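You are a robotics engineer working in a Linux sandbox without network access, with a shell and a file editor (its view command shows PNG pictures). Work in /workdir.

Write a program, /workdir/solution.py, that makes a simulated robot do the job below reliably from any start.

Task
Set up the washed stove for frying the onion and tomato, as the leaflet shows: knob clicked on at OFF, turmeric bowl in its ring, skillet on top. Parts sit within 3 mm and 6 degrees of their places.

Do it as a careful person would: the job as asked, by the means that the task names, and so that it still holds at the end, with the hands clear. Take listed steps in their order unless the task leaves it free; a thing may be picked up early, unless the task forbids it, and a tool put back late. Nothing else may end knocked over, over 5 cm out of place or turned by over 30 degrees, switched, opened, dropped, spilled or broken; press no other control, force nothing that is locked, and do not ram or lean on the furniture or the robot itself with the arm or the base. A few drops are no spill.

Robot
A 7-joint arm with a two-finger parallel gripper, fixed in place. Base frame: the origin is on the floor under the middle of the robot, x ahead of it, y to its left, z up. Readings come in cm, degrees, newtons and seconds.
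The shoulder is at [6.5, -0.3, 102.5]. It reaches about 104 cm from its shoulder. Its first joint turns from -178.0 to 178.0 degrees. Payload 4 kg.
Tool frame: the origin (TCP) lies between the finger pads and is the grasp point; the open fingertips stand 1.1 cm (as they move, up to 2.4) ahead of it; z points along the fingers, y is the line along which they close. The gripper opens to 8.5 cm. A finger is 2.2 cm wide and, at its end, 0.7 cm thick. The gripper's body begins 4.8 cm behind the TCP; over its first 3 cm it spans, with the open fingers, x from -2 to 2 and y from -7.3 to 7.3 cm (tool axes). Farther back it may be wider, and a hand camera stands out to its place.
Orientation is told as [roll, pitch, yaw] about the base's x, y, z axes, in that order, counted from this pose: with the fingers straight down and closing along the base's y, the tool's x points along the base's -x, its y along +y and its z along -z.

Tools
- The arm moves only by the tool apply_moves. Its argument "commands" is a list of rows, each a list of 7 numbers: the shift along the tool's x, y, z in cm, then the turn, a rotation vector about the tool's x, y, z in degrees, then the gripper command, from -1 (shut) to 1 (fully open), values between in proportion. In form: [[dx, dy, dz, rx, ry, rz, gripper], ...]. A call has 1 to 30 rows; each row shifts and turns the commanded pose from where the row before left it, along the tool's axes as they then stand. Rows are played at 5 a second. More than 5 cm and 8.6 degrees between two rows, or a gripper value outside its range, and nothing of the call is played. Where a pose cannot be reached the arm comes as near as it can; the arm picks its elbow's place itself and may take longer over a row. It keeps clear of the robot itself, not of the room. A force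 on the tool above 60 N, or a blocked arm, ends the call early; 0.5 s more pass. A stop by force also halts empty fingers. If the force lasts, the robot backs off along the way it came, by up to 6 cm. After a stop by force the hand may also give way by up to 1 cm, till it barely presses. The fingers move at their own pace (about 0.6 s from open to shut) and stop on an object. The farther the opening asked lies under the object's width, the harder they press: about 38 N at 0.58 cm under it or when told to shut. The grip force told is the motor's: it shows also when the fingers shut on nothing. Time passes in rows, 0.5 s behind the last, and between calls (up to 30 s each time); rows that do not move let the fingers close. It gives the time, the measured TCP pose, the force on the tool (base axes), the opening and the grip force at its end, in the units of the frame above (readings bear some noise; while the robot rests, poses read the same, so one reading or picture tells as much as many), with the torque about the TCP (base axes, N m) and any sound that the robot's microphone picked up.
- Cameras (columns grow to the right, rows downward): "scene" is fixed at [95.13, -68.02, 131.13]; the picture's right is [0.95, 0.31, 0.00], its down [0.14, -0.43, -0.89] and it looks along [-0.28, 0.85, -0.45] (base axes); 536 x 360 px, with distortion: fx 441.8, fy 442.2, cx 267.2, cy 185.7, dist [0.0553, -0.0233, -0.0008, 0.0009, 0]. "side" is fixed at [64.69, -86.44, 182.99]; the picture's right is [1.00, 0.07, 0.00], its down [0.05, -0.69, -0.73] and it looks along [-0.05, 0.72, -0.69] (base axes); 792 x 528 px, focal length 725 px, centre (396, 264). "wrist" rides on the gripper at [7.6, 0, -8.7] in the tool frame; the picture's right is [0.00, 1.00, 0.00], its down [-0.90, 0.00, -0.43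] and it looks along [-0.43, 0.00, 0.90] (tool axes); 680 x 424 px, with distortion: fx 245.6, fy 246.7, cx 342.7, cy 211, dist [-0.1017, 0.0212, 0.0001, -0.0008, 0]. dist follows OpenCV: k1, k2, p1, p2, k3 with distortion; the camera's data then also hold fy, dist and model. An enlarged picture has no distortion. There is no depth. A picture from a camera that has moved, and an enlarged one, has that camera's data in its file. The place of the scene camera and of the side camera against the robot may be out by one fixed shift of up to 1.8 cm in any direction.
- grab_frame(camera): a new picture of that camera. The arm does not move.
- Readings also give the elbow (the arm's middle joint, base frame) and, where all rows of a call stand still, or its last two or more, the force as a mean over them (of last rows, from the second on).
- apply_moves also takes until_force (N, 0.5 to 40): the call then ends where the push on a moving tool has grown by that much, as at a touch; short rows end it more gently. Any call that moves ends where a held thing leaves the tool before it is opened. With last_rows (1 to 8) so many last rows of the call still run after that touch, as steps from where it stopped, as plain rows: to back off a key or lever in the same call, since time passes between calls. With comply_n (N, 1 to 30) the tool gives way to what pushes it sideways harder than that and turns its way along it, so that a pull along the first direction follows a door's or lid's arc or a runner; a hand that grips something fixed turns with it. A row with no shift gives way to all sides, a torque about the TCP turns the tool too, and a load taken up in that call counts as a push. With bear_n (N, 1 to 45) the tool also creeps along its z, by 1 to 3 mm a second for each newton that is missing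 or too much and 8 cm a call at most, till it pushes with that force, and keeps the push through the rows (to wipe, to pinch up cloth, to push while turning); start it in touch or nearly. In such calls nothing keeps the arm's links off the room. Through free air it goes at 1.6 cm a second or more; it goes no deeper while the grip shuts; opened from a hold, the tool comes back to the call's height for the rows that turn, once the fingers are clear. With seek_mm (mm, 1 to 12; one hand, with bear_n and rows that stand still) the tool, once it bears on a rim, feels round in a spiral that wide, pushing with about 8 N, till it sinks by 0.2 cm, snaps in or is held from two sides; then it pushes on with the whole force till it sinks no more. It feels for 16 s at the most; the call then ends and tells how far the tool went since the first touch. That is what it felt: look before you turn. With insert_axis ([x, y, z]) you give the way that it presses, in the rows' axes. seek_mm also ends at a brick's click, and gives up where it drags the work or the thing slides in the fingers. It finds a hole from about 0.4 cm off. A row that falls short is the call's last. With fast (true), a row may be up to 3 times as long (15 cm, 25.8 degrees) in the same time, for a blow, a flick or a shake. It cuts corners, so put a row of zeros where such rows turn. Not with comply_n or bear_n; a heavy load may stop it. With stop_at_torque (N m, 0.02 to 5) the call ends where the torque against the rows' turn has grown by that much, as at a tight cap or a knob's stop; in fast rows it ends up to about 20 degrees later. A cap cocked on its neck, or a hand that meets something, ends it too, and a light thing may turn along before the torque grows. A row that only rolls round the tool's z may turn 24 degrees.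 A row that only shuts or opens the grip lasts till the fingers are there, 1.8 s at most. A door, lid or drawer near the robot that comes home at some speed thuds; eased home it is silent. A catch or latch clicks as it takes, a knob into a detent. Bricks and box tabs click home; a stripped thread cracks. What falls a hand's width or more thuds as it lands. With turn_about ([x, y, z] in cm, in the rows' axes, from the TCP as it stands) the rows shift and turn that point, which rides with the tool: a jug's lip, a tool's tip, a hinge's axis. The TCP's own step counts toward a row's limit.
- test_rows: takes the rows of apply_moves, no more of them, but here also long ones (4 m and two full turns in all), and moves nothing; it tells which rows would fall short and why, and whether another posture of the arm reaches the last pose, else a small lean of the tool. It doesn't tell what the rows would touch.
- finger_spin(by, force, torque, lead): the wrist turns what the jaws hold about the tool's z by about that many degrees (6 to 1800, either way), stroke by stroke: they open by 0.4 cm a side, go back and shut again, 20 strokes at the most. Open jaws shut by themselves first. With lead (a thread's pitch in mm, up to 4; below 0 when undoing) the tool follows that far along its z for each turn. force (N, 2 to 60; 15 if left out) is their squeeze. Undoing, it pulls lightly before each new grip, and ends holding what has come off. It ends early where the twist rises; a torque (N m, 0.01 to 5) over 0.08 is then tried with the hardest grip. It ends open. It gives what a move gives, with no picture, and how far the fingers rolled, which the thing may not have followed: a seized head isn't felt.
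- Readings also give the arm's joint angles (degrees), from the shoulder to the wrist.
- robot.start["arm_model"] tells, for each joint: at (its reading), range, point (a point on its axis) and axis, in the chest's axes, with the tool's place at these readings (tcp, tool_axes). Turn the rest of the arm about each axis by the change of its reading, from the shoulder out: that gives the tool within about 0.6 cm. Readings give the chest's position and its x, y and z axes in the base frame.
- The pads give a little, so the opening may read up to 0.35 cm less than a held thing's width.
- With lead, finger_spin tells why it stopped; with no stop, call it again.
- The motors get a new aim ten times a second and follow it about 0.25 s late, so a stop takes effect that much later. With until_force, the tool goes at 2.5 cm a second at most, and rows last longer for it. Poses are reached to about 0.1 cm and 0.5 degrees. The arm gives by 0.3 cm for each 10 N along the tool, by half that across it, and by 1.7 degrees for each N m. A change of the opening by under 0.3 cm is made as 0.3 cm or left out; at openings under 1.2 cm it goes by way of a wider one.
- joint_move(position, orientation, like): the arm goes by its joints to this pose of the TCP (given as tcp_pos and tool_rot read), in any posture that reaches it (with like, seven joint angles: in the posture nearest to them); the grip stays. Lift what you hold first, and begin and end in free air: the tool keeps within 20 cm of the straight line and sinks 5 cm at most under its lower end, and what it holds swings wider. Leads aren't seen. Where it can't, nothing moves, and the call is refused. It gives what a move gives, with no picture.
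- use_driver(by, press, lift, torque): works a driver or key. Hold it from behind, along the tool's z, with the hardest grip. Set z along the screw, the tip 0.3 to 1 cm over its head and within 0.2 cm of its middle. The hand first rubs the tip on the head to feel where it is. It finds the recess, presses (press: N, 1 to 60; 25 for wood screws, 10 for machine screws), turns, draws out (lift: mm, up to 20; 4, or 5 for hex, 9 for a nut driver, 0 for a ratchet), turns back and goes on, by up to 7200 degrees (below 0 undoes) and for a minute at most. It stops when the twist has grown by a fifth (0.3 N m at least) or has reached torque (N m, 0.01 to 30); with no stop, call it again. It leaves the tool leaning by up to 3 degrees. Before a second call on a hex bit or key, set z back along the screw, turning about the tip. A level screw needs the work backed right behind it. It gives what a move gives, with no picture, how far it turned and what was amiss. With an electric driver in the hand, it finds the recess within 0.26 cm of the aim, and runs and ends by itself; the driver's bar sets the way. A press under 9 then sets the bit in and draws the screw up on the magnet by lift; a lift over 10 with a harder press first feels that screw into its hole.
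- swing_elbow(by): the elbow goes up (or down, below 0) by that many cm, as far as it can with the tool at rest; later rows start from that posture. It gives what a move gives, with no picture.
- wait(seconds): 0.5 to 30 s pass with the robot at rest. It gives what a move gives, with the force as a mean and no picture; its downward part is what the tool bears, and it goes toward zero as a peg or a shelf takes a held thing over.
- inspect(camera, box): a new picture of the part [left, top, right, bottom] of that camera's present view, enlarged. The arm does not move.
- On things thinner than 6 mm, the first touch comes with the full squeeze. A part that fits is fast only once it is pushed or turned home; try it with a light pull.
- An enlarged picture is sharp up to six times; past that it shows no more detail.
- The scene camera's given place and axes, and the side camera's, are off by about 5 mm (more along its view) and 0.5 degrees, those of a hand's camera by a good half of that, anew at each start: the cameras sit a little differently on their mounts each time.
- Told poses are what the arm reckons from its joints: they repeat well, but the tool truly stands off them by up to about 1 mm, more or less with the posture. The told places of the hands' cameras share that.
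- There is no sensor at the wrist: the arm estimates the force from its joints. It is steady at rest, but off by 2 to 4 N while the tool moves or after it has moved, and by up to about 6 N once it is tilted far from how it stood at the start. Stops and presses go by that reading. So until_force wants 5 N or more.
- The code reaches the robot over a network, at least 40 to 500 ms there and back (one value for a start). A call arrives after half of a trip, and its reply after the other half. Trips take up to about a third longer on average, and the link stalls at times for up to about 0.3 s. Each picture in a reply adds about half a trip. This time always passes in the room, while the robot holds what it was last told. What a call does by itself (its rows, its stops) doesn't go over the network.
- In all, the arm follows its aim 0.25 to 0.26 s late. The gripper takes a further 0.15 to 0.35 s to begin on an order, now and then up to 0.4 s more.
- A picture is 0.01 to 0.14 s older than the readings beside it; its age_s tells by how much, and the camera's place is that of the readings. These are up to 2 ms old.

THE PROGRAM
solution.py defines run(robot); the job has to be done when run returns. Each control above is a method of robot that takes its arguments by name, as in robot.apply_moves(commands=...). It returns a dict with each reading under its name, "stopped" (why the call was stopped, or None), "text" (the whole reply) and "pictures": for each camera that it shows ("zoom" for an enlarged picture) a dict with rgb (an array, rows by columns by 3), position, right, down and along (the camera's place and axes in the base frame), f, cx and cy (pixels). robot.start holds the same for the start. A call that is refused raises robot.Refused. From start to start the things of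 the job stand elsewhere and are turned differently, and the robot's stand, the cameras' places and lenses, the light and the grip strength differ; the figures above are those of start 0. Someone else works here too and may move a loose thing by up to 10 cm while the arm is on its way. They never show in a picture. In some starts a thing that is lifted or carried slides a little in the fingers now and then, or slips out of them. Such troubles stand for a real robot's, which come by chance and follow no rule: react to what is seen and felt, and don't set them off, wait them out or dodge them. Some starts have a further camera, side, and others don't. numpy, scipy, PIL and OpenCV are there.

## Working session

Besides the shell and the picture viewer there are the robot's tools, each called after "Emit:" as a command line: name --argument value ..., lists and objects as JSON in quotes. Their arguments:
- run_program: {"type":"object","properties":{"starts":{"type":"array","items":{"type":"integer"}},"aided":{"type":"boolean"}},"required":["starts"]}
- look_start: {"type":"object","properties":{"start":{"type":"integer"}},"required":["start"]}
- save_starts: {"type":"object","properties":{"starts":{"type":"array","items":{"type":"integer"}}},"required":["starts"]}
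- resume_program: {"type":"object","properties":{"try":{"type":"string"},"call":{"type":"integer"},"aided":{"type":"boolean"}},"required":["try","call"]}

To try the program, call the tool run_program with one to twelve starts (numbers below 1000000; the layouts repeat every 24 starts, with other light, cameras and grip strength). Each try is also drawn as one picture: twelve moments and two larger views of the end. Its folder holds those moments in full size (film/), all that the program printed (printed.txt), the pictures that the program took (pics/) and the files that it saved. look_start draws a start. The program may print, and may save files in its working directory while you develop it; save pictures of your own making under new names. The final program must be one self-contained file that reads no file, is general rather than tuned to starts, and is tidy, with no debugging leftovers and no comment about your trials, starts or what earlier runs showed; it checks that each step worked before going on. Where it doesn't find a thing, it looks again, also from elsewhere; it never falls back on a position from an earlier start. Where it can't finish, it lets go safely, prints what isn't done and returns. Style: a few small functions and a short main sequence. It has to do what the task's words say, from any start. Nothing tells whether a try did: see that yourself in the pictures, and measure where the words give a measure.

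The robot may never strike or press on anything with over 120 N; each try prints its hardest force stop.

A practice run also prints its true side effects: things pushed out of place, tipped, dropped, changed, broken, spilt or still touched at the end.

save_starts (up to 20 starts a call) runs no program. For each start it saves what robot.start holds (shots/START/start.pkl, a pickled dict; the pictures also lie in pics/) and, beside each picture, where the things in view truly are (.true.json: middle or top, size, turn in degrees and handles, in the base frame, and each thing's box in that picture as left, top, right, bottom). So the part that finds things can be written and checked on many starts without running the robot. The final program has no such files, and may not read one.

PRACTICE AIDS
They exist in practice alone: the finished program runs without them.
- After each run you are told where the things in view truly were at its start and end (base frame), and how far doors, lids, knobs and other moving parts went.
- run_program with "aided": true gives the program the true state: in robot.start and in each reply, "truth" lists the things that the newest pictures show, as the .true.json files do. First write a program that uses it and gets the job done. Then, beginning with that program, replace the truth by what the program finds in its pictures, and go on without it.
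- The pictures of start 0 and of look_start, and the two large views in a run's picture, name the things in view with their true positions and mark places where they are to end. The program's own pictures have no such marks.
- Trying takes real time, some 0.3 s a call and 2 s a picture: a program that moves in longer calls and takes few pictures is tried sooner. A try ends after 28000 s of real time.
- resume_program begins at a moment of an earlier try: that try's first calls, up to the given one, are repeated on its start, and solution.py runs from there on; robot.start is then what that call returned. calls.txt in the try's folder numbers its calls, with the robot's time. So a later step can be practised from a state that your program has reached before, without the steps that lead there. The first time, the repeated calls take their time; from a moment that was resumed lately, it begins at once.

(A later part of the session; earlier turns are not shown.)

View /workdir/view/a.png

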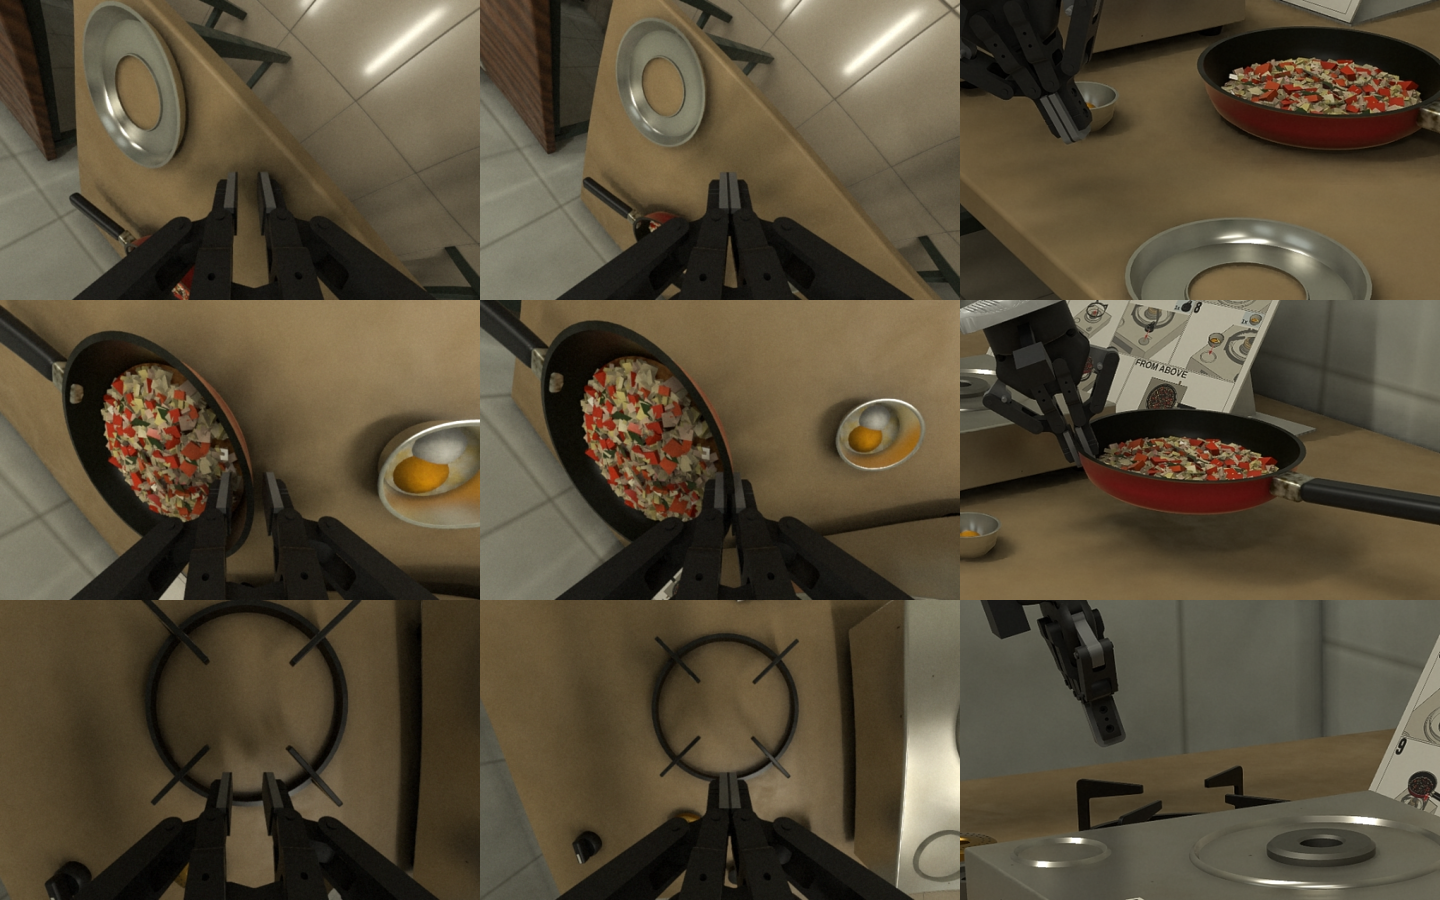

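```bash
cd /workdir/dev && cat > p1_motion.py <<'E'
"""Set the washed stove up as its leaflet shows.

Order: drip ring, burner head, flame ring, flame spreader, pronged stand, knob, bowl, skillet.
Each part is found with the hand camera by fitting its edges, gripped, measured again in the
fingers, put on its seat and checked there.  Lengths are in cm, angles in degrees, and a pose
is a 4 x 4 matrix in the base frame.
"""
from dataclasses import dataclass, field

import cv2
import numpy as np
from scipy.optimize import least_squares
from scipy.spatial.transform import Rotation


# ---------------------------------------------------------------- poses

def pose(at=(0, 0, 0), yaw=0.0, lean=(0, 0)):
    """The pose at a point, leaning by a level rotation vector and then turned by yaw."""
    T = np.eye(4)
    T[:3, :3] = (Rotation.from_rotvec([0, 0, yaw], degrees=True)
                 * Rotation.from_rotvec([*lean, 0], degrees=True)).as_matrix()
    T[:3, 3] = at
    return T


def angles(T):
    """The yaw and lean of a pose."""
    turn = Rotation.from_matrix(T[:3, :3])
    _, _, z, w = turn.as_quat()
    yaw = wrap(np.degrees(2 * np.arctan2(z, w)))
    rest = Rotation.from_rotvec([0, 0, -yaw], degrees=True) * turn
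    return yaw, rest.as_rotvec(degrees=True)[:2]


def wrap(angle, period=360):
    return (angle + period / 2) % period - period / 2


def place(T, points):
    return np.asarray(points, float) @ T[:3, :3].T + T[:3, 3]


def shifted(T, by):
    return pose(by) @ T


def nudge(step):
    """The pose of a small step: a shift and a rotation vector."""
    T = pose(step[:3])
    T[:3, :3] = Rotation.from_rotvec(step[3:], degrees=True).as_matrix()
    return T


def step_of(T):
    return np.r_[T[:3, 3], Rotation.from_matrix(T[:3, :3]).as_rotvec(degrees=True)]


inv, norm = np.linalg.inv, np.linalg.norm
DOWN = np.diag([1.0, -1, -1, 1])    # fingers down, camera on the +x side


# ---------------------------------------------------------------- arm

WRIST = 30.95       # from the wrist's centre to the TCP
REACH = 72.2        # from the shoulder to the wrist's centre, elbow still a little bent
OPEN = 8.5
CAMERA = np.array([[0, -0.903, -0.430, 7.6], [1, 0, 0, 0], [0, -0.430, 0.903, -8.7], [0, 0, 0, 1]])
CAMERA_LEAN = 25.5  # the hand leans this much when its camera looks straight down


def finger_tip(gap):
    """How far the fingertips stand ahead of the TCP at this opening."""
    return np.sqrt(5.75 ** 2 - (gap / 2 - 0.55) ** 2) - 3.3


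class Arm:
    """Moves the tool from its measured pose along smooth paths round the shoulder."""

    def __init__(self, robot):
        self.robot, self.grip = robot, 1.0
        self.shoulder = np.add(robot.start["chest position"], robot.start["arm_model"]["point"][1])
        self.read(robot.start)

    def read(self, reply):
        self.reply, self.gap = reply, reply["finger_gap"]
        self.tool = pose(reply["tcp_pos"])
        self.tool[:3, :3] = (Rotation.from_euler("xyz", reply["tool_rot"], degrees=True).as_matrix()
                             @ np.diag([-1.0, 1, -1]))
        return reply

    def bearing(self, point):
        return np.degrees(np.arctan2(point[1] - self.shoulder[1], point[0] - self.shoulder[0]))

    def polar(self, T):
        """Radius, bearing, height, heading against the bearing, and lean of a tool pose."""
        yaw, lean = angles(T @ DOWN)
        bearing = self.bearing(T[:3, 3])
        radius = norm(T[:2, 3] - self.shoulder[:2])
        return np.array([radius, bearing, T[2, 3], wrap(yaw - bearing), *lean])

    def from_polar(self, q):
        a = np.radians(q[1])
        at = [self.shoulder[0] + q[0] * np.cos(a), self.shoulder[1] + q[0] * np.sin(a), q[2]]
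        return pose(at, q[1] + q[3], q[4:]) @ DOWN

    def stretch(self, T):
        return norm(place(T, (0, 0, -WRIST)) - self.shoulder)

    def reaches(self, T):
        return 29 < self.stretch(T) < REACH and abs(self.polar(T)[3]) < 140

    def drawn_in(self, T):
        """The pose, brought level towards the shoulder as far as the reach requires."""
        wrist = place(T, (0, 0, -WRIST)) - self.shoulder
        room = np.sqrt(max(REACH ** 2 - wrist[2] ** 2, 1))
        return shifted(T, np.r_[wrist[:2] * min(0, room / norm(wrist[:2]) - 1), 0])

    def rows(self, goals, speed):
        """Rows through the goals, easing in and out of each leg."""
        rows, here = [], self.tool
        for goal in goals:
            a, b = self.polar(here), self.polar(goal)
            d = b - a
            length = norm([d[0], np.radians(d[1]) * max(a[0], b[0]), d[2]])
            turn = abs(d[1] + d[3]) + norm(d[4:])
            count = int(np.ceil(max(length / (speed / 5), turn / min(8, speed / 2), 1)))
            pace = np.r_[0.3, 0.7, np.ones(count - 2), 0.7, 0.3] if count > 2 else np.ones(count)
            for part in np.cumsum(pace) / pace.sum():
                there = self.from_polar(a + d * part)
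                rows.append([*map(float, step_of(inv(here) @ there)), self.grip])
                here = there
        return rows

    def move(self, *goals, speed=20, touch=None):
        """Go through the goals; False if the arm was stopped or fell short."""
        rows = self.rows(goals, speed) + [[0.0] * 6 + [self.grip]]
        guard = {"until_force": touch} if touch else {}
        for i in range(0, len(rows), 30):
            if self.read(self.robot.apply_moves(commands=rows[i:i + 30], **guard))["stopped"]:
                self.rest()
                return False
        if self.miss(goals[-1]) > 0.3:
            self.rest()
        return self.miss(goals[-1]) < 1.0

    def miss(self, goal):
        step = step_of(inv(self.tool) @ goal)
        return max(norm(step[:3]), norm(step[3:]) / 5)

    def settle(self, goal):
        """Take out what a move has left of the way to the goal."""
        for _ in range(2):
            if self.miss(goal) > 0.06:
                self.move(goal, speed=5)

    def rest(self):
        return self.read(self.robot.wait(seconds=0.5))

    def jaws(self, gap):
        self.grip = float(np.clip(2 * gap / OPEN - 1, -1, 1))
        self.read(self.robot.apply_moves(commands=[[0.0] * 6 + [self.grip]]))
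E
cat > e4.py <<'E'
import pickle
def cam_pose(at,heading,lean=0):
    R=pose(yaw=heading,lean=(0,-(CAMERA_LEAN+lean)))@DOWN
    return shifted(R,np.array(at)-place(R,CAMERA[:3,3]))
def run(robot):
    A=Arm(robot); out=[]; truth={}
    def snap(name,P=None,rad=0):
        if P is None: r=robot.grab_frame(camera='wrist')
        else:
            X=place(inv(A.tool@CAMERA),P); u=X[:2]/X[2]; r2=u@u; u=u*(1-.1017*r2+.0212*r2*r2)*246+[342.7,211]; h=rad/X[2]*246
            r=robot.inspect(camera='wrist',box=[int(max(0,u[0]-h*1.3)),int(max(0,u[1]-h)),int(min(680,u[0]+h*1.3)),int(min(424,u[1]+h))])
        for t in r['truth']: truth[t['name']]=t
        out.append(dict(name=name,pic=list(r['pictures'].values())[0],tool=A.tool,gap=A.gap,truth=dict(truth)))
    def go(T):
        ok=A.move(T); e=A.miss(T); print(ok,round(e,2),A.polar(T).round(0),A.reply['joint angles'],A.reply['elbow'])
    for t in robot.start['truth']: truth[t['name']]=t
    c=robot.start['pictures']['scene']; aim=c['position']+c['along']*(82-c['position'][2])/c['along'][2]; b=A.bearing(aim); print(aim)
    go(cam_pose([6.5+50*np.cos(np.radians(b)),50*np.sin(np.radians(b)),124],b)); snap('first')
    t=truth['single-burner stove']; S=pose([*t['centre'][:2],82],t['yaw'])@pose((0,2.35,0)); h=t['yaw']+90
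    go(cam_pose(place(S,(0,-18,40)),h)); snap('wide'); snap('left',place(S,(-33,-3,-8)),27); snap('right',place(S,(33,-3,-8)),27); snap('stove',place(S,(0,-3.5,0)),16)
    for at,dh,lean in [((9,-10,27),65,0),((-12,-6,26),-90,-5),((0,3,25),0,-22),((4,-26,24),-10,25)]:
        go(cam_pose(place(S,at),h+dh,lean)); snap('stove',place(S,(0,-3.5,0)),19)
    for n in ['burner head','flame ring','flame spreader','gas knob','pronged stand','turmeric bowl','drip ring','onion skillet']:
        P=np.array(truth[n]['centre']); big=truth[n]['size'][0]>10
        T=A.drawn_in(cam_pose(P+[0,0,32 if big else 27],A.bearing(P)))
        go(T); snap('near '+n,P,14 if n!='onion skillet' else 24); P=np.array(truth[n]['centre'])
        snap(n,P,truth[n]['size'][0]*.55+1)
    T=shifted(A.tool,(-.3,.2,.1))
    for i in range(3): A.move(T,speed=5); print(step_of(inv(A.tool)@T).round(2))
    pickle.dump(out,open('views.pkl','wb'))
E
cat p1_motion.py e4.py > ../solution.py
```

```text
(no output)
```

Emit:
run_program --starts '[2]' --aided true

```text
start 2: the program ran to its end; ended at 45 s after 42 calls; force stops 0; side effects: none; picture: runs/009_start2/film.png
truly, at the start (base frame, cm): single-burner stove middle [54.7, 45.4, 78.6], turned -44.0 degrees; drip ring middle [72.3, 8.6, 74.7], turned -43.0 degrees; burner head middle [27.7, 39.9, 75.8], turned -179.0 degrees; flame ring middle [21.6, 53.9, 74.7], turned 132.0 degrees; flame spreader middle [13.9, 60.8, 74.8], turned 25.0 degrees; pronged stand middle [37.2, 66.8, 76.7], turned -147.0 degrees; turmeric bowl middle [63.3, 19.3, 75.3], turned 16.0 degrees; onion skillet middle [86.0, 22.9, 76.8], turned -47.0 degrees; gas knob middle [16.9, 70.8, 75.3], turned 0.0 degrees
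truly, at the end (base frame, cm): single-burner stove middle [54.7, 45.4, 78.6], turned -44.0 degrees; drip ring middle [72.3, 8.6, 74.7], turned -43.0 degrees; burner head middle [27.7, 39.9, 75.8], turned -179.0 degrees; flame ring middle [21.6, 53.9, 74.7], turned 132.0 degrees; flame spreader middle [13.9, 60.8, 74.8], turned 25.0 degrees; pronged stand middle [37.2, 66.8, 76.7], turned -147.0 degrees; turmeric bowl middle [63.3, 19.3, 75.3], turned 16.0 degrees; onion skillet middle [86.0, 22.9, 76.8], turned -47.0 degrees; gas knob middle [16.9, 70.8, 75.3], turned 0.0 degrees; leaflet middle [84.0, 60.4, 87.3], turned -42.0 degrees
[55.23037346 54.59904668 82.        ]
True 0.06 [ 48.  48. 113.   0.   0. -26.] [8.7, 6.0, -42.8, 92.4, 6.1, 57.5, -4.4] [9.99, -0.1, 144.4]
True 0.09 [ 48.  42. 111.   4.   0. -26.] [4.8, 8.0, -40.4, 93.8, 5.1, 55.1, 0.5] [11.5, -0.19, 144.19]
True 0.04 [ 60.  31.  98.  80.   0. -26.] [-3.0, 51.0, -51.3, 61.4, 12.9, 75.0, 75.0] [38.3, -2.49, 129.31]
True 0.05 [  65.   57.   97. -101.   -0.  -20.] [71.1, 58.2, 20.7, 29.9, 2.5, 98.6, -102.7] [18.2, 33.7, 124.5]
True 0.08 [65. 43. 98.  3.  0. -4.] [40.6, 48.8, -5.8, 44.3, 4.2, 83.5, 0.9] [30.3, 20.21, 130.3]
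True 0.06 [ 46.  36.  95.  -0.   0. -50.] [37.4, 13.3, 2.3, 144.8, 2.6, -28.7, -1.8] [14.0, 5.5, 143.41]
True 0.02 [ 43.  61.  92.   0.   0. -25.] [60.1, 12.0, -1.2, 127.8, 0.6, 14.8, -0.2] [10.8, 7.31, 143.61]
True 0.06 [ 54.  74.  91.   0.   0. -26.] [71.9, 24.7, -2.7, 110.3, 4.3, 19.7, -4.3] [12.01, 16.49, 140.7]
True 0.12 [ 59.  82.  91.   0.   0. -25.] [80.0, 29.8, -3.5, 100.9, 4.4, 23.6, -3.8] [10.2, 20.41, 139.0]
True 0.09 [ 69.  81.  91.   0.  -0. -26.] [79.0, 41.3, -3.8, 77.5, 4.1, 36.0, -2.6] [11.8, 27.1, 134.11]
True 0.1 [ 71.  65.  98.   0.   0. -26.] [64.1, 40.3, -1.4, 66.6, 1.2, 47.7, -0.8] [18.39, 24.22, 134.59]
True 0.17 [ 58.  19.  91.   0.  -0. -26.] [22.2, 28.2, 5.8, 102.4, -8.7, 24.2, 8.4] [24.7, 7.01, 139.5]
True 0.12 [ 64.   8.  96.   0.   0. -26.] [14.6, 32.2, 11.7, 85.7, -11.3, 37.2, 9.0] [28.0, 5.1, 138.01]
True 0.11 [ 80.  16.  98.   0.  -0. -26.] [18.7, 57.1, 10.7, 32.5, -10.3, 65.4, 3.6] [39.68, 10.79, 125.3]
[-0.01 -0.06 -0.11  0.   -0.    0.  ]
[ 0.   -0.04  0.04  0.   -0.    0.  ]
[-0.    0.06 -0.01  0.   -0.    0.  ]
```

```bash
cd /workdir/dev && python3 - <<'E'
s=open('e4.py').read()
s=s.replace("e=A.miss(T); print(ok,round(e,2),A.polar(T).round(0),A.reply['joint angles'],A.reply['elbow'])","ok or print('short',A.polar(T).round())").replace("; print(aim)","")
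s=s.replace("""    T=shifted(A.tool,(-.3,.2,.1))
    for i in range(3): A.move(T,speed=5); print(step_of(inv(A.tool)@T).round(2))
""","")
open('e4.py','w').write(s)
E
cat p1_motion.py e4.py > ../solution.py; tail -5 ../solution.py
```

```text
        P=np.array(truth[n]['centre']); big=truth[n]['size'][0]>10
        T=A.drawn_in(cam_pose(P+[0,0,32 if big else 27],A.bearing(P)))
        go(T); snap('near '+n,P,14 if n!='onion skillet' else 24); P=np.array(truth[n]['centre'])
        snap(n,P,truth[n]['size'][0]*.55+1)
    pickle.dump(out,open('views.pkl','wb'))
```

Emit:
run_program --starts '[12,14,18,20,23,6,25,40,37,46]' --aided true

```text
start 12: the program ran to its end; ended at 50 s after 39 calls; force stops 0; side effects: none; picture: runs/010_start12/film.png
truly, at the start (base frame, cm): single-burner stove middle [59.0, 31.6, 78.6], turned -44.0 degrees; drip ring middle [80.0, -5.0, 74.7], turned -135.0 degrees; burner head middle [38.1, 37.3, 75.8], turned -146.0 degrees; flame ring middle [23.3, 42.3, 74.7], turned -159.0 degrees; flame spreader middle [23.0, 61.3, 74.8], turned -27.0 degrees; pronged stand middle [42.8, 54.3, 76.7], turned -35.0 degrees; turmeric bowl middle [71.2, 6.9, 75.3], turned -171.0 degrees; onion skillet middle [95.8, 17.3, 76.8], turned 38.0 degrees; gas knob middle [14.2, 53.6, 75.3], turned 38.0 degrees
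truly, at the end (base frame, cm): single-burner stove middle [59.0, 31.6, 78.6], turned -44.0 degrees; drip ring middle [80.0, -5.0, 74.7], turned -135.0 degrees; burner head middle [38.1, 37.3, 75.8], turned -146.0 degrees; flame ring middle [23.3, 42.3, 74.7], turned -159.0 degrees; flame spreader middle [23.0, 61.3, 74.8], turned -27.0 degrees; pronged stand middle [42.8, 54.3, 76.7], turned -35.0 degrees; turmeric bowl middle [71.2, 6.9, 75.3], turned -171.0 degrees; onion skillet middle [95.8, 17.3, 76.8], turned 38.0 degrees; gas knob middle [14.2, 53.6, 75.3], turned 38.0 degrees; leaflet middle [75.9, 54.7, 87.3], turned -43.0 degrees

start 14: the program ran to its end; ended at 58 s after 40 calls; force stops 0; side effects: none; picture: runs/010_start14/film.png
truly, at the start (base frame, cm): single-burner stove middle [52.2, 25.8, 78.6], turned -36.0 degrees; drip ring middle [72.0, -11.3, 74.7], turned 79.0 degrees; burner head middle [7.2, 53.7, 75.8], turned -35.0 degrees; flame ring middle [24.0, 43.4, 74.7], turned 40.0 degrees; flame spreader middle [23.7, 66.5, 74.8], turned -178.0 degrees; pronged stand middle [38.1, 57.2, 76.7], turned -130.0 degrees; turmeric bowl middle [57.5, -0.1, 75.3], turned -134.0 degrees; onion skillet middle [88.0, 9.9, 76.8], turned -42.0 degrees; gas knob middle [16.0, 47.4, 75.3], turned -175.0 degrees
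truly, at the end (base frame, cm): single-burner stove middle [52.2, 25.8, 78.6], turned -36.0 degrees; drip ring middle [72.0, -11.3, 74.7], turned 79.0 degrees; burner head middle [7.2, 53.7, 75.8], turned -35.0 degrees; flame ring middle [24.0, 43.4, 74.7], turned 40.0 degrees; flame spreader middle [23.7, 66.5, 74.8], turned -178.0 degrees; pronged stand middle [38.1, 57.2, 76.7], turned -130.0 degrees; turmeric bowl middle [57.5, -0.1, 75.3], turned -134.0 degrees; onion skillet middle [88.0, 9.9, 76.8], turned -42.0 degrees; gas knob middle [16.0, 47.4, 75.3], turned -175.0 degrees; leaflet middle [79.8, 51.2, 87.3], turned -44.0 degrees

start 18: the program ran to its end; ended at 53 s after 39 calls; force stops 0; side effects: none; picture: runs/010_start18/film.png
truly, at the start (base frame, cm): single-burner stove middle [55.1, 37.3, 78.6], turned -39.0 degrees; drip ring middle [75.3, -0.4, 74.7], turned -5.0 degrees; burner head middle [30.4, 41.6, 75.8], turned -133.0 degrees; flame ring middle [21.5, 52.0, 74.7], turned -121.0 degrees; flame spreader middle [41.3, 78.4, 74.8], turned 166.0 degrees; pronged stand middle [40.3, 59.8, 76.7], turned -45.0 degrees; turmeric bowl middle [62.8, 17.0, 75.3], turned 46.0 degrees; onion skillet middle [89.3, 19.3, 76.8], turned -38.0 degrees; gas knob middle [24.7, 63.6, 75.3], turned -78.0 degrees
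truly, at the end (base frame, cm): single-burner stove middle [55.1, 37.3, 78.6], turned -39.0 degrees; drip ring middle [75.3, -0.4, 74.7], turned -5.0 degrees; burner head middle [30.4, 41.6, 75.8], turned -133.0 degrees; flame ring middle [21.5, 52.0, 74.7], turned -121.0 degrees; flame spreader middle [41.3, 78.4, 74.8], turned 166.0 degrees; pronged stand middle [40.3, 59.8, 76.7], turned -45.0 degrees; turmeric bowl middle [62.8, 17.0, 75.3], turned 46.0 degrees; onion skillet middle [89.3, 19.3, 76.8], turned -38.0 degrees; gas knob middle [24.7, 63.6, 75.3], turned -78.0 degrees

start 20: the program ran to its end; ended at 45 s after 55 calls; force stops 0; side effects: none; picture: runs/010_start20/film.png
truly, at the start (base frame, cm): single-burner stove middle [57.9, 36.2, 78.6], turned -46.0 degrees; drip ring middle [78.1, 1.2, 74.7], turned 35.0 degrees; burner head middle [35.2, 44.6, 75.8], turned -13.0 degrees; flame ring middle [22.8, 53.9, 74.7], turned -89.0 degrees; flame spreader middle [44.5, 47.9, 74.8], turned 161.0 degrees; pronged stand middle [47.5, 64.9, 76.7], turned 50.0 degrees; turmeric bowl middle [63.0, 13.4, 75.3], turned -108.0 degrees; onion skillet middle [93.4, 17.0, 76.8], turned -40.0 degrees; gas knob middle [29.6, 63.9, 75.3], turned -128.0 degrees
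truly, at the end (base frame, cm): single-burner stove middle [57.9, 36.2, 78.6], turned -46.0 degrees; drip ring middle [78.1, 1.2, 74.7], turned 35.0 degrees; burner head middle [35.2, 44.6, 75.8], turned -13.0 degrees; flame ring middle [22.8, 53.9, 74.7], turned -89.0 degrees; flame spreader middle [44.5, 47.9, 74.8], turned 161.0 degrees; pronged stand middle [47.5, 64.9, 76.7], turned 50.0 degrees; turmeric bowl middle [63.0, 13.4, 75.3], turned -108.0 degrees; onion skillet middle [93.4, 17.0, 76.8], turned -40.0 degrees; gas knob middle [29.6, 63.9, 75.3], turned -128.0 degrees
short [ 47.  30. 113.   0.  -0. -26.]
short [ 44.  31. 111.  13.   0. -26.]
short [ 57.  22.  98.  87.  -0. -25.]
short [ 59.  50.  97. -96.   0. -20.]
short [61. 35. 98.  9.  0. -4.]
short [ 43.  25.  95.   9.  -0. -51.]
short [ 50.  57.  92.   0.  -0. -26.]
short [ 53.  73.  91.   0.   0. -26.]
short [ 58.  51.  91.   0.  -0. -26.]
short [ 65.  70.  91.   0.   0. -26.]
short [ 73.  58.  98.   0.   0. -26.]
short [ 55.  13.  91.   0.   0. -26.]
short [ 69.   1.  96.   0.   0. -26.]
short [ 82.  11.  98.   0.  -0. -26.]

start 23: the program ran to its end; ended at 56 s after 39 calls; force stops 0; side effects: none; picture: runs/010_start23/film.png
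truly, at the start (base frame, cm): single-burner stove middle [65.5, 23.1, 78.6], turned -45.0 degrees; drip ring middle [85.4, -18.3, 74.7], turned -42.0 degrees; burner head middle [39.3, 26.9, 75.8], turned -160.0 degrees; flame ring middle [31.6, 35.6, 74.7], turned 67.0 degrees; flame spreader middle [45.4, 14.6, 74.8], turned -54.0 degrees; pronged stand middle [51.4, 46.8, 76.7], turned -137.0 degrees; turmeric bowl middle [72.6, 2.4, 75.3], turned -64.0 degrees; onion skillet middle [97.3, 4.9, 76.8], turned -38.0 degrees; gas knob middle [25.4, 43.5, 75.3], turned 21.0 degrees
truly, at the end (base frame, cm): single-burner stove middle [65.5, 23.1, 78.6], turned -45.0 degrees; drip ring middle [85.4, -18.3, 74.7], turned -42.0 degrees; burner head middle [39.3, 26.9, 75.8], turned -160.0 degrees; flame ring middle [31.6, 35.6, 74.7], turned 67.0 degrees; flame spreader middle [45.4, 14.6, 74.8], turned -54.0 degrees; pronged stand middle [51.4, 46.8, 76.7], turned -137.0 degrees; turmeric bowl middle [72.6, 2.4, 75.3], turned -64.0 degrees; onion skillet middle [97.3, 4.9, 76.8], turned -38.0 degrees; gas knob middle [25.4, 43.5, 75.3], turned 21.0 degrees

start 6: the program ran to its end; ended at 49 s after 39 calls; force stops 0; side effects: none; picture: runs/010_start6/film.png
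truly, at the start (base frame, cm): single-burner stove middle [58.4, 37.2, 78.6], turned -45.0 degrees; drip ring middle [78.0, 0.4, 74.7], turned 110.0 degrees; burner head middle [11.6, 54.3, 75.8], turned 7.0 degrees; flame ring middle [25.8, 49.9, 74.7], turned 169.0 degrees; flame spreader middle [24.0, 64.4, 74.8], turned -134.0 degrees; pronged stand middle [45.2, 60.3, 76.7], turned 122.0 degrees; turmeric bowl middle [70.4, 16.0, 75.3], turned -163.0 degrees; onion skillet middle [90.1, 21.2, 76.8], turned -40.0 degrees; gas knob middle [37.2, 79.7, 75.3], turned -4.0 degrees
truly, at the end (base frame, cm): single-burner stove middle [58.4, 37.2, 78.6], turned -45.0 degrees; drip ring middle [78.0, 0.4, 74.7], turned 110.0 degrees; burner head middle [11.6, 54.3, 75.8], turned 7.0 degrees; flame ring middle [25.8, 49.9, 74.7], turned 169.0 degrees; flame spreader middle [24.0, 64.4, 74.8], turned -134.0 degrees; pronged stand middle [45.2, 60.3, 76.7], turned 122.0 degrees; turmeric bowl middle [70.4, 16.0, 75.3], turned -163.0 degrees; onion skillet middle [90.1, 21.2, 76.8], turned -40.0 degrees; gas knob middle [37.2, 79.7, 75.3], turned -4.0 degrees

start 25: the program ran to its end; ended at 51 s after 39 calls; force stops 0; side effects: none; picture: runs/010_start25/film.png
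truly, at the start (base frame, cm): single-burner stove middle [68.1, 33.2, 78.6], turned -45.0 degrees; drip ring middle [88.2, -6.1, 74.7], turned 42.0 degrees; burner head middle [44.1, 39.0, 75.8], turned 75.0 degrees; flame ring middle [36.2, 52.6, 74.7], turned 38.0 degrees; flame spreader middle [34.7, 42.6, 74.8], turned -127.0 degrees; pronged stand middle [52.4, 58.0, 76.7], turned -54.0 degrees; turmeric bowl middle [77.3, 10.3, 75.3], turned -61.0 degrees; onion skillet middle [101.7, 13.4, 76.8], turned -30.0 degrees; gas knob middle [24.8, 63.4, 75.3], turned 132.0 degrees
truly, at the end (base frame, cm): single-burner stove middle [68.1, 33.2, 78.6], turned -45.0 degrees; drip ring middle [88.2, -6.1, 74.7], turned 42.0 degrees; burner head middle [44.1, 39.0, 75.8], turned 75.0 degrees; flame ring middle [36.2, 52.6, 74.7], turned 38.0 degrees; flame spreader middle [34.7, 42.6, 74.8], turned -127.0 degrees; pronged stand middle [52.4, 58.0, 76.7], turned -54.0 degrees; turmeric bowl middle [77.3, 10.3, 75.3], turned -61.0 degrees; onion skillet middle [101.7, 13.4, 76.8], turned -30.0 degrees; gas knob middle [24.8, 63.4, 75.3], turned 132.0 degrees

start 40: the program ran to its end; ended at 41 s after 55 calls; force stops 0; side effects: none; picture: runs/010_start40/film.png
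truly, at the start (base frame, cm): single-burner stove middle [61.6, 31.6, 78.6], turned -45.0 degrees; drip ring middle [88.8, -10.2, 74.7], turned 138.0 degrees; burner head middle [45.1, 41.8, 75.8], turned -124.0 degrees; flame ring middle [27.2, 41.1, 74.7], turned 134.0 degrees; flame spreader middle [35.4, 48.7, 74.8], turned 157.0 degrees; pronged stand middle [50.5, 63.2, 76.7], turned -124.0 degrees; turmeric bowl middle [71.5, 11.3, 75.3], turned 58.0 degrees; onion skillet middle [95.3, 16.6, 76.8], turned -39.0 degrees; gas knob middle [28.6, 53.7, 75.3], turned -105.0 degrees
truly, at the end (base frame, cm): single-burner stove middle [61.6, 31.6, 78.6], turned -45.0 degrees; drip ring middle [88.8, -10.2, 74.7], turned 138.0 degrees; burner head middle [45.1, 41.8, 75.8], turned -124.0 degrees; flame ring middle [27.2, 41.1, 74.7], turned 134.0 degrees; flame spreader middle [35.4, 48.7, 74.8], turned 157.0 degrees; pronged stand middle [50.5, 63.2, 76.7], turned -124.0 degrees; turmeric bowl middle [71.5, 11.3, 75.3], turned 58.0 degrees; onion skillet middle [95.3, 16.6, 76.8], turned -39.0 degrees; gas knob middle [28.6, 53.7, 75.3], turned -105.0 degrees
short [ 47.  20. 113.   0.  -0. -26.]
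short [ 46.  23. 111.  22.   0. -26.]
short [ 60.  16.  98.  94.   0. -26.]
short [ 57.  44.  97. -89.   0. -20.]
short [62. 29. 98. 16.  0. -4.]
short [ 45.  17.  95.  18.   0. -51.]
short [ 54.  47.  92.   0.   0. -26.]
short [ 43.  63.  91.   0.   0. -26.]
short [ 53.  59.  91.   0.  -0. -26.]
short [ 55.  67.  91.   0.   0. -26.]
short [ 74.  55.  98.   0.   0. -26.]
short [ 63.  10.  91.   0.  -0. -26.]
short [ 80.  -7.  96.   0.  -0. -26.]
short [ 82.  10.  98.   0.   0. -25.]

start 37: the program ran to its end; ended at 51 s after 39 calls; force stops 0; side effects: none; picture: runs/010_start37/film.png
truly, at the start (base frame, cm): single-burner stove middle [67.3, 31.7, 78.6], turned -45.0 degrees; drip ring middle [87.2, -6.9, 74.7], turned -46.0 degrees; burner head middle [29.7, 45.2, 75.8], turned 73.0 degrees; flame ring middle [39.8, 29.5, 74.7], turned -45.0 degrees; flame spreader middle [32.2, 66.2, 74.8], turned -77.0 degrees; pronged stand middle [53.0, 52.7, 76.7], turned 129.0 degrees; turmeric bowl middle [75.4, 6.8, 75.3], turned -89.0 degrees; onion skillet middle [99.1, 11.1, 76.8], turned -42.0 degrees; gas knob middle [34.8, 37.8, 75.3], turned -11.0 degrees
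truly, at the end (base frame, cm): single-burner stove middle [67.3, 31.7, 78.6], turned -45.0 degrees; drip ring middle [87.2, -6.9, 74.7], turned -46.0 degrees; burner head middle [29.7, 45.2, 75.8], turned 73.0 degrees; flame ring middle [39.8, 29.5, 74.7], turned -45.0 degrees; flame spreader middle [32.2, 66.2, 74.8], turned -77.0 degrees; pronged stand middle [53.0, 52.7, 76.7], turned 129.0 degrees; turmeric bowl middle [75.4, 6.8, 75.3], turned -89.0 degrees; onion skillet middle [99.1, 11.1, 76.8], turned -42.0 degrees; gas knob middle [34.8, 37.8, 75.3], turned -11.0 degrees

start 46: the program ran to its end; ended at 53 s after 39 calls; force stops 0; side effects: none; picture: runs/010_start46/film.png
truly, at the start (base frame, cm): single-burner stove middle [57.1, 44.8, 78.6], turned -43.0 degrees; drip ring middle [76.3, 0.0, 74.7], turned 53.0 degrees; burner head middle [26.8, 44.0, 75.8], turned -105.0 degrees; flame ring middle [18.9, 54.1, 74.7], turned -169.0 degrees; flame spreader middle [24.3, 61.5, 74.8], turned 101.0 degrees; pronged stand middle [42.4, 68.1, 76.7], turned -50.0 degrees; turmeric bowl middle [66.4, 16.1, 75.3], turned -162.0 degrees; onion skillet middle [86.1, 24.1, 76.8], turned -33.0 degrees; gas knob middle [17.2, 69.5, 75.3], turned 144.0 degrees
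truly, at the end (base frame, cm): single-burner stove middle [57.1, 44.8, 78.6], turned -43.0 degrees; drip ring middle [76.3, 0.0, 74.7], turned 53.0 degrees; burner head middle [26.8, 44.0, 75.8], turned -105.0 degrees; flame ring middle [18.9, 54.1, 74.7], turned -169.0 degrees; flame spreader middle [24.3, 61.5, 74.8], turned 101.0 degrees; pronged stand middle [42.4, 68.1, 76.7], turned -50.0 degrees; turmeric bowl middle [66.4, 16.1, 75.3], turned -162.0 degrees; onion skillet middle [86.1, 24.1, 76.8], turned -33.0 degrees; gas knob middle [17.2, 69.5, 75.3], turned 144.0 degrees
```

```bash
cd /workdir; head -8 runs/010_start20/calls.txt; cat > /tmp/q.py <<'E'
import pickle,numpy as np,sys
sys.path.insert(0,'/workdir/dev')
from p1_motion import *
for s in (20,40):
    V=pickle.load(open(f'/workdir/runs/010_start{s}/views.pkl','rb'))
    for v in V[:2]+V[5:7]: print(s,v['name'],v['tool'][:3,3],angles(v['tool']@DOWN))
for s in range(24):
    d=pickle.load(open(f'/workdir/shots/{s}/start.pkl','rb')); print(s,d['tcp_pos'],d['joint angles'])
E
python3 /tmp/q.py
```

```text
1 2.5 s apply_moves
2 3.4 s apply_moves
3 4.6 s wait
4 4.9 s grab_frame
5 6.1 s apply_moves
6 7.3 s wait
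7 7.6 s grab_frame
8 8.0 s inspect
20 first [ 45.29   3.74 111.08] (np.float64(-126.77903680337715), array([ 0.39853676, -6.0000486 ]))
20 wide [ 45.18   3.95 110.93] (np.float64(-125.57903680337716), array([ 0.39853676, -6.0000486 ]))
20 stove [ 44.89   4.17 110.52] (np.float64(-123.82662546830522), array([ 1.39487828, -6.00059534]))
20 stove [ 45.17   4.96 110.11] (np.float64(-122.02662546830527), array([ 1.39487828, -6.00059534]))
40 first [ 47.64  -0.78 110.37] (np.float64(-134.68558993380873), array([ 0.29907796, -5.50002507]))
40 wide [ 47.49  -0.48 110.21] (np.float64(-133.76882489976674), array([ 0.69815026, -5.10012661]))
40 stove [ 47.35  -0.25 109.83] (np.float64(-131.73642321528666), array([ 1.39615372, -5.20051634]))
40 stove [ 47.47   0.17 109.63] (np.float64(-131.23642321528666), array([ 1.39615372, -5.20051634]))
0 [22.37, 30.24, 111.82] [61.0, 4.1, -0.4, 88.9, 0.0, 87.0, 118.6]
1 [18.55, 32.71, 112.3] [68.8, 5.0, 0.0, 87.1, 0.0, 88.0, 111.2]
2 [51.15, 4.95, 104.03] [-31.4, 34.2, -66.0, 80.8, 31.1, 84.6, 146.5]
3 [12.16, 35.65, 112.04] [79.3, 6.4, -0.8, 86.0, 0.0, 87.5, 100.0]
4 [9.98, 36.36, 112.66] [83.1, 6.9, -0.5, 84.2, 0.0, 88.7, 96.5]
5 [28.45, 36.25, 104.43] [55.1, 16.8, -4.0, 86.8, 1.1, 76.4, 120.9]
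6 [27.64, 36.74, 109.33] [58.9, 15.6, -0.5, 79.4, 0.1, 85.0, 120.6]
7 [27.18, 38.55, 107.88] [62.6, 17.6, 2.3, 79.2, -0.7, 83.2, 119.7]
8 [34.17, 30.71, 105.32] [48.2, 15.1, 1.2, 87.4, -0.4, 77.5, 133.1]
9 [48.73, 24.04, 103.92] [14.2, 27.7, -25.0, 74.2, 11.5, 80.6, 141.4]
10 [45.25, 7.65, 106.86] [-33.2, 24.1, -65.4, 86.5, 21.7, 83.6, 147.3]
11 [7.46, 36.87, 109.63] [86.8, 7.7, -0.8, 88.8, 0.1, 83.4, 92.3]
12 [4.97, 37.27, 108.05] [90.8, 8.6, -0.7, 90.7, 0.1, 80.8, 88.6]
13 [41.96, 15.94, 109.37] [-8.7, 15.3, -43.2, 84.2, 10.5, 84.5, 145.6]
14 [4.98, 45.07, 107.19] [91.6, 19.2, 0.8, 78.2, -0.3, 82.6, 89.1]
15 [20.21, 41.56, 103.91] [70.5, 18.6, -0.7, 85.2, 0.2, 76.2, 108.8]
16 [41.4, 20.09, 111.14] [8.9, 14.8, -27.7, 79.1, 6.8, 87.7, 143.9]
17 [41.71, 19.36, 105.52] [1.8, 17.0, -35.6, 88.1, 10.0, 78.2, 141.7]
18 [45.71, 4.87, 103.64] [-36.8, 25.1, -64.0, 91.3, 22.9, 78.1, 150.1]
19 [37.65, -0.13, 112.07] [108.5, -31.6, 68.8, 94.0, 29.5, 97.4, 141.3]
20 [42.87, -1.78, 110.68] [117.5, -34.6, 79.6, 88.7, 34.3, 96.9, 144.6]
21 [45.73, 4.73, 111.38] [-41.1, 32.9, -86.0, 79.1, 33.1, 97.1, 140.3]
22 [28.73, 40.04, 102.35] [59.3, 21.9, -1.4, 83.2, 0.5, 74.8, 119.3]
23 [24.99, 38.61, 107.69] [63.9, 16.4, 0.4, 81.3, -0.1, 82.3, 116.4]
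```

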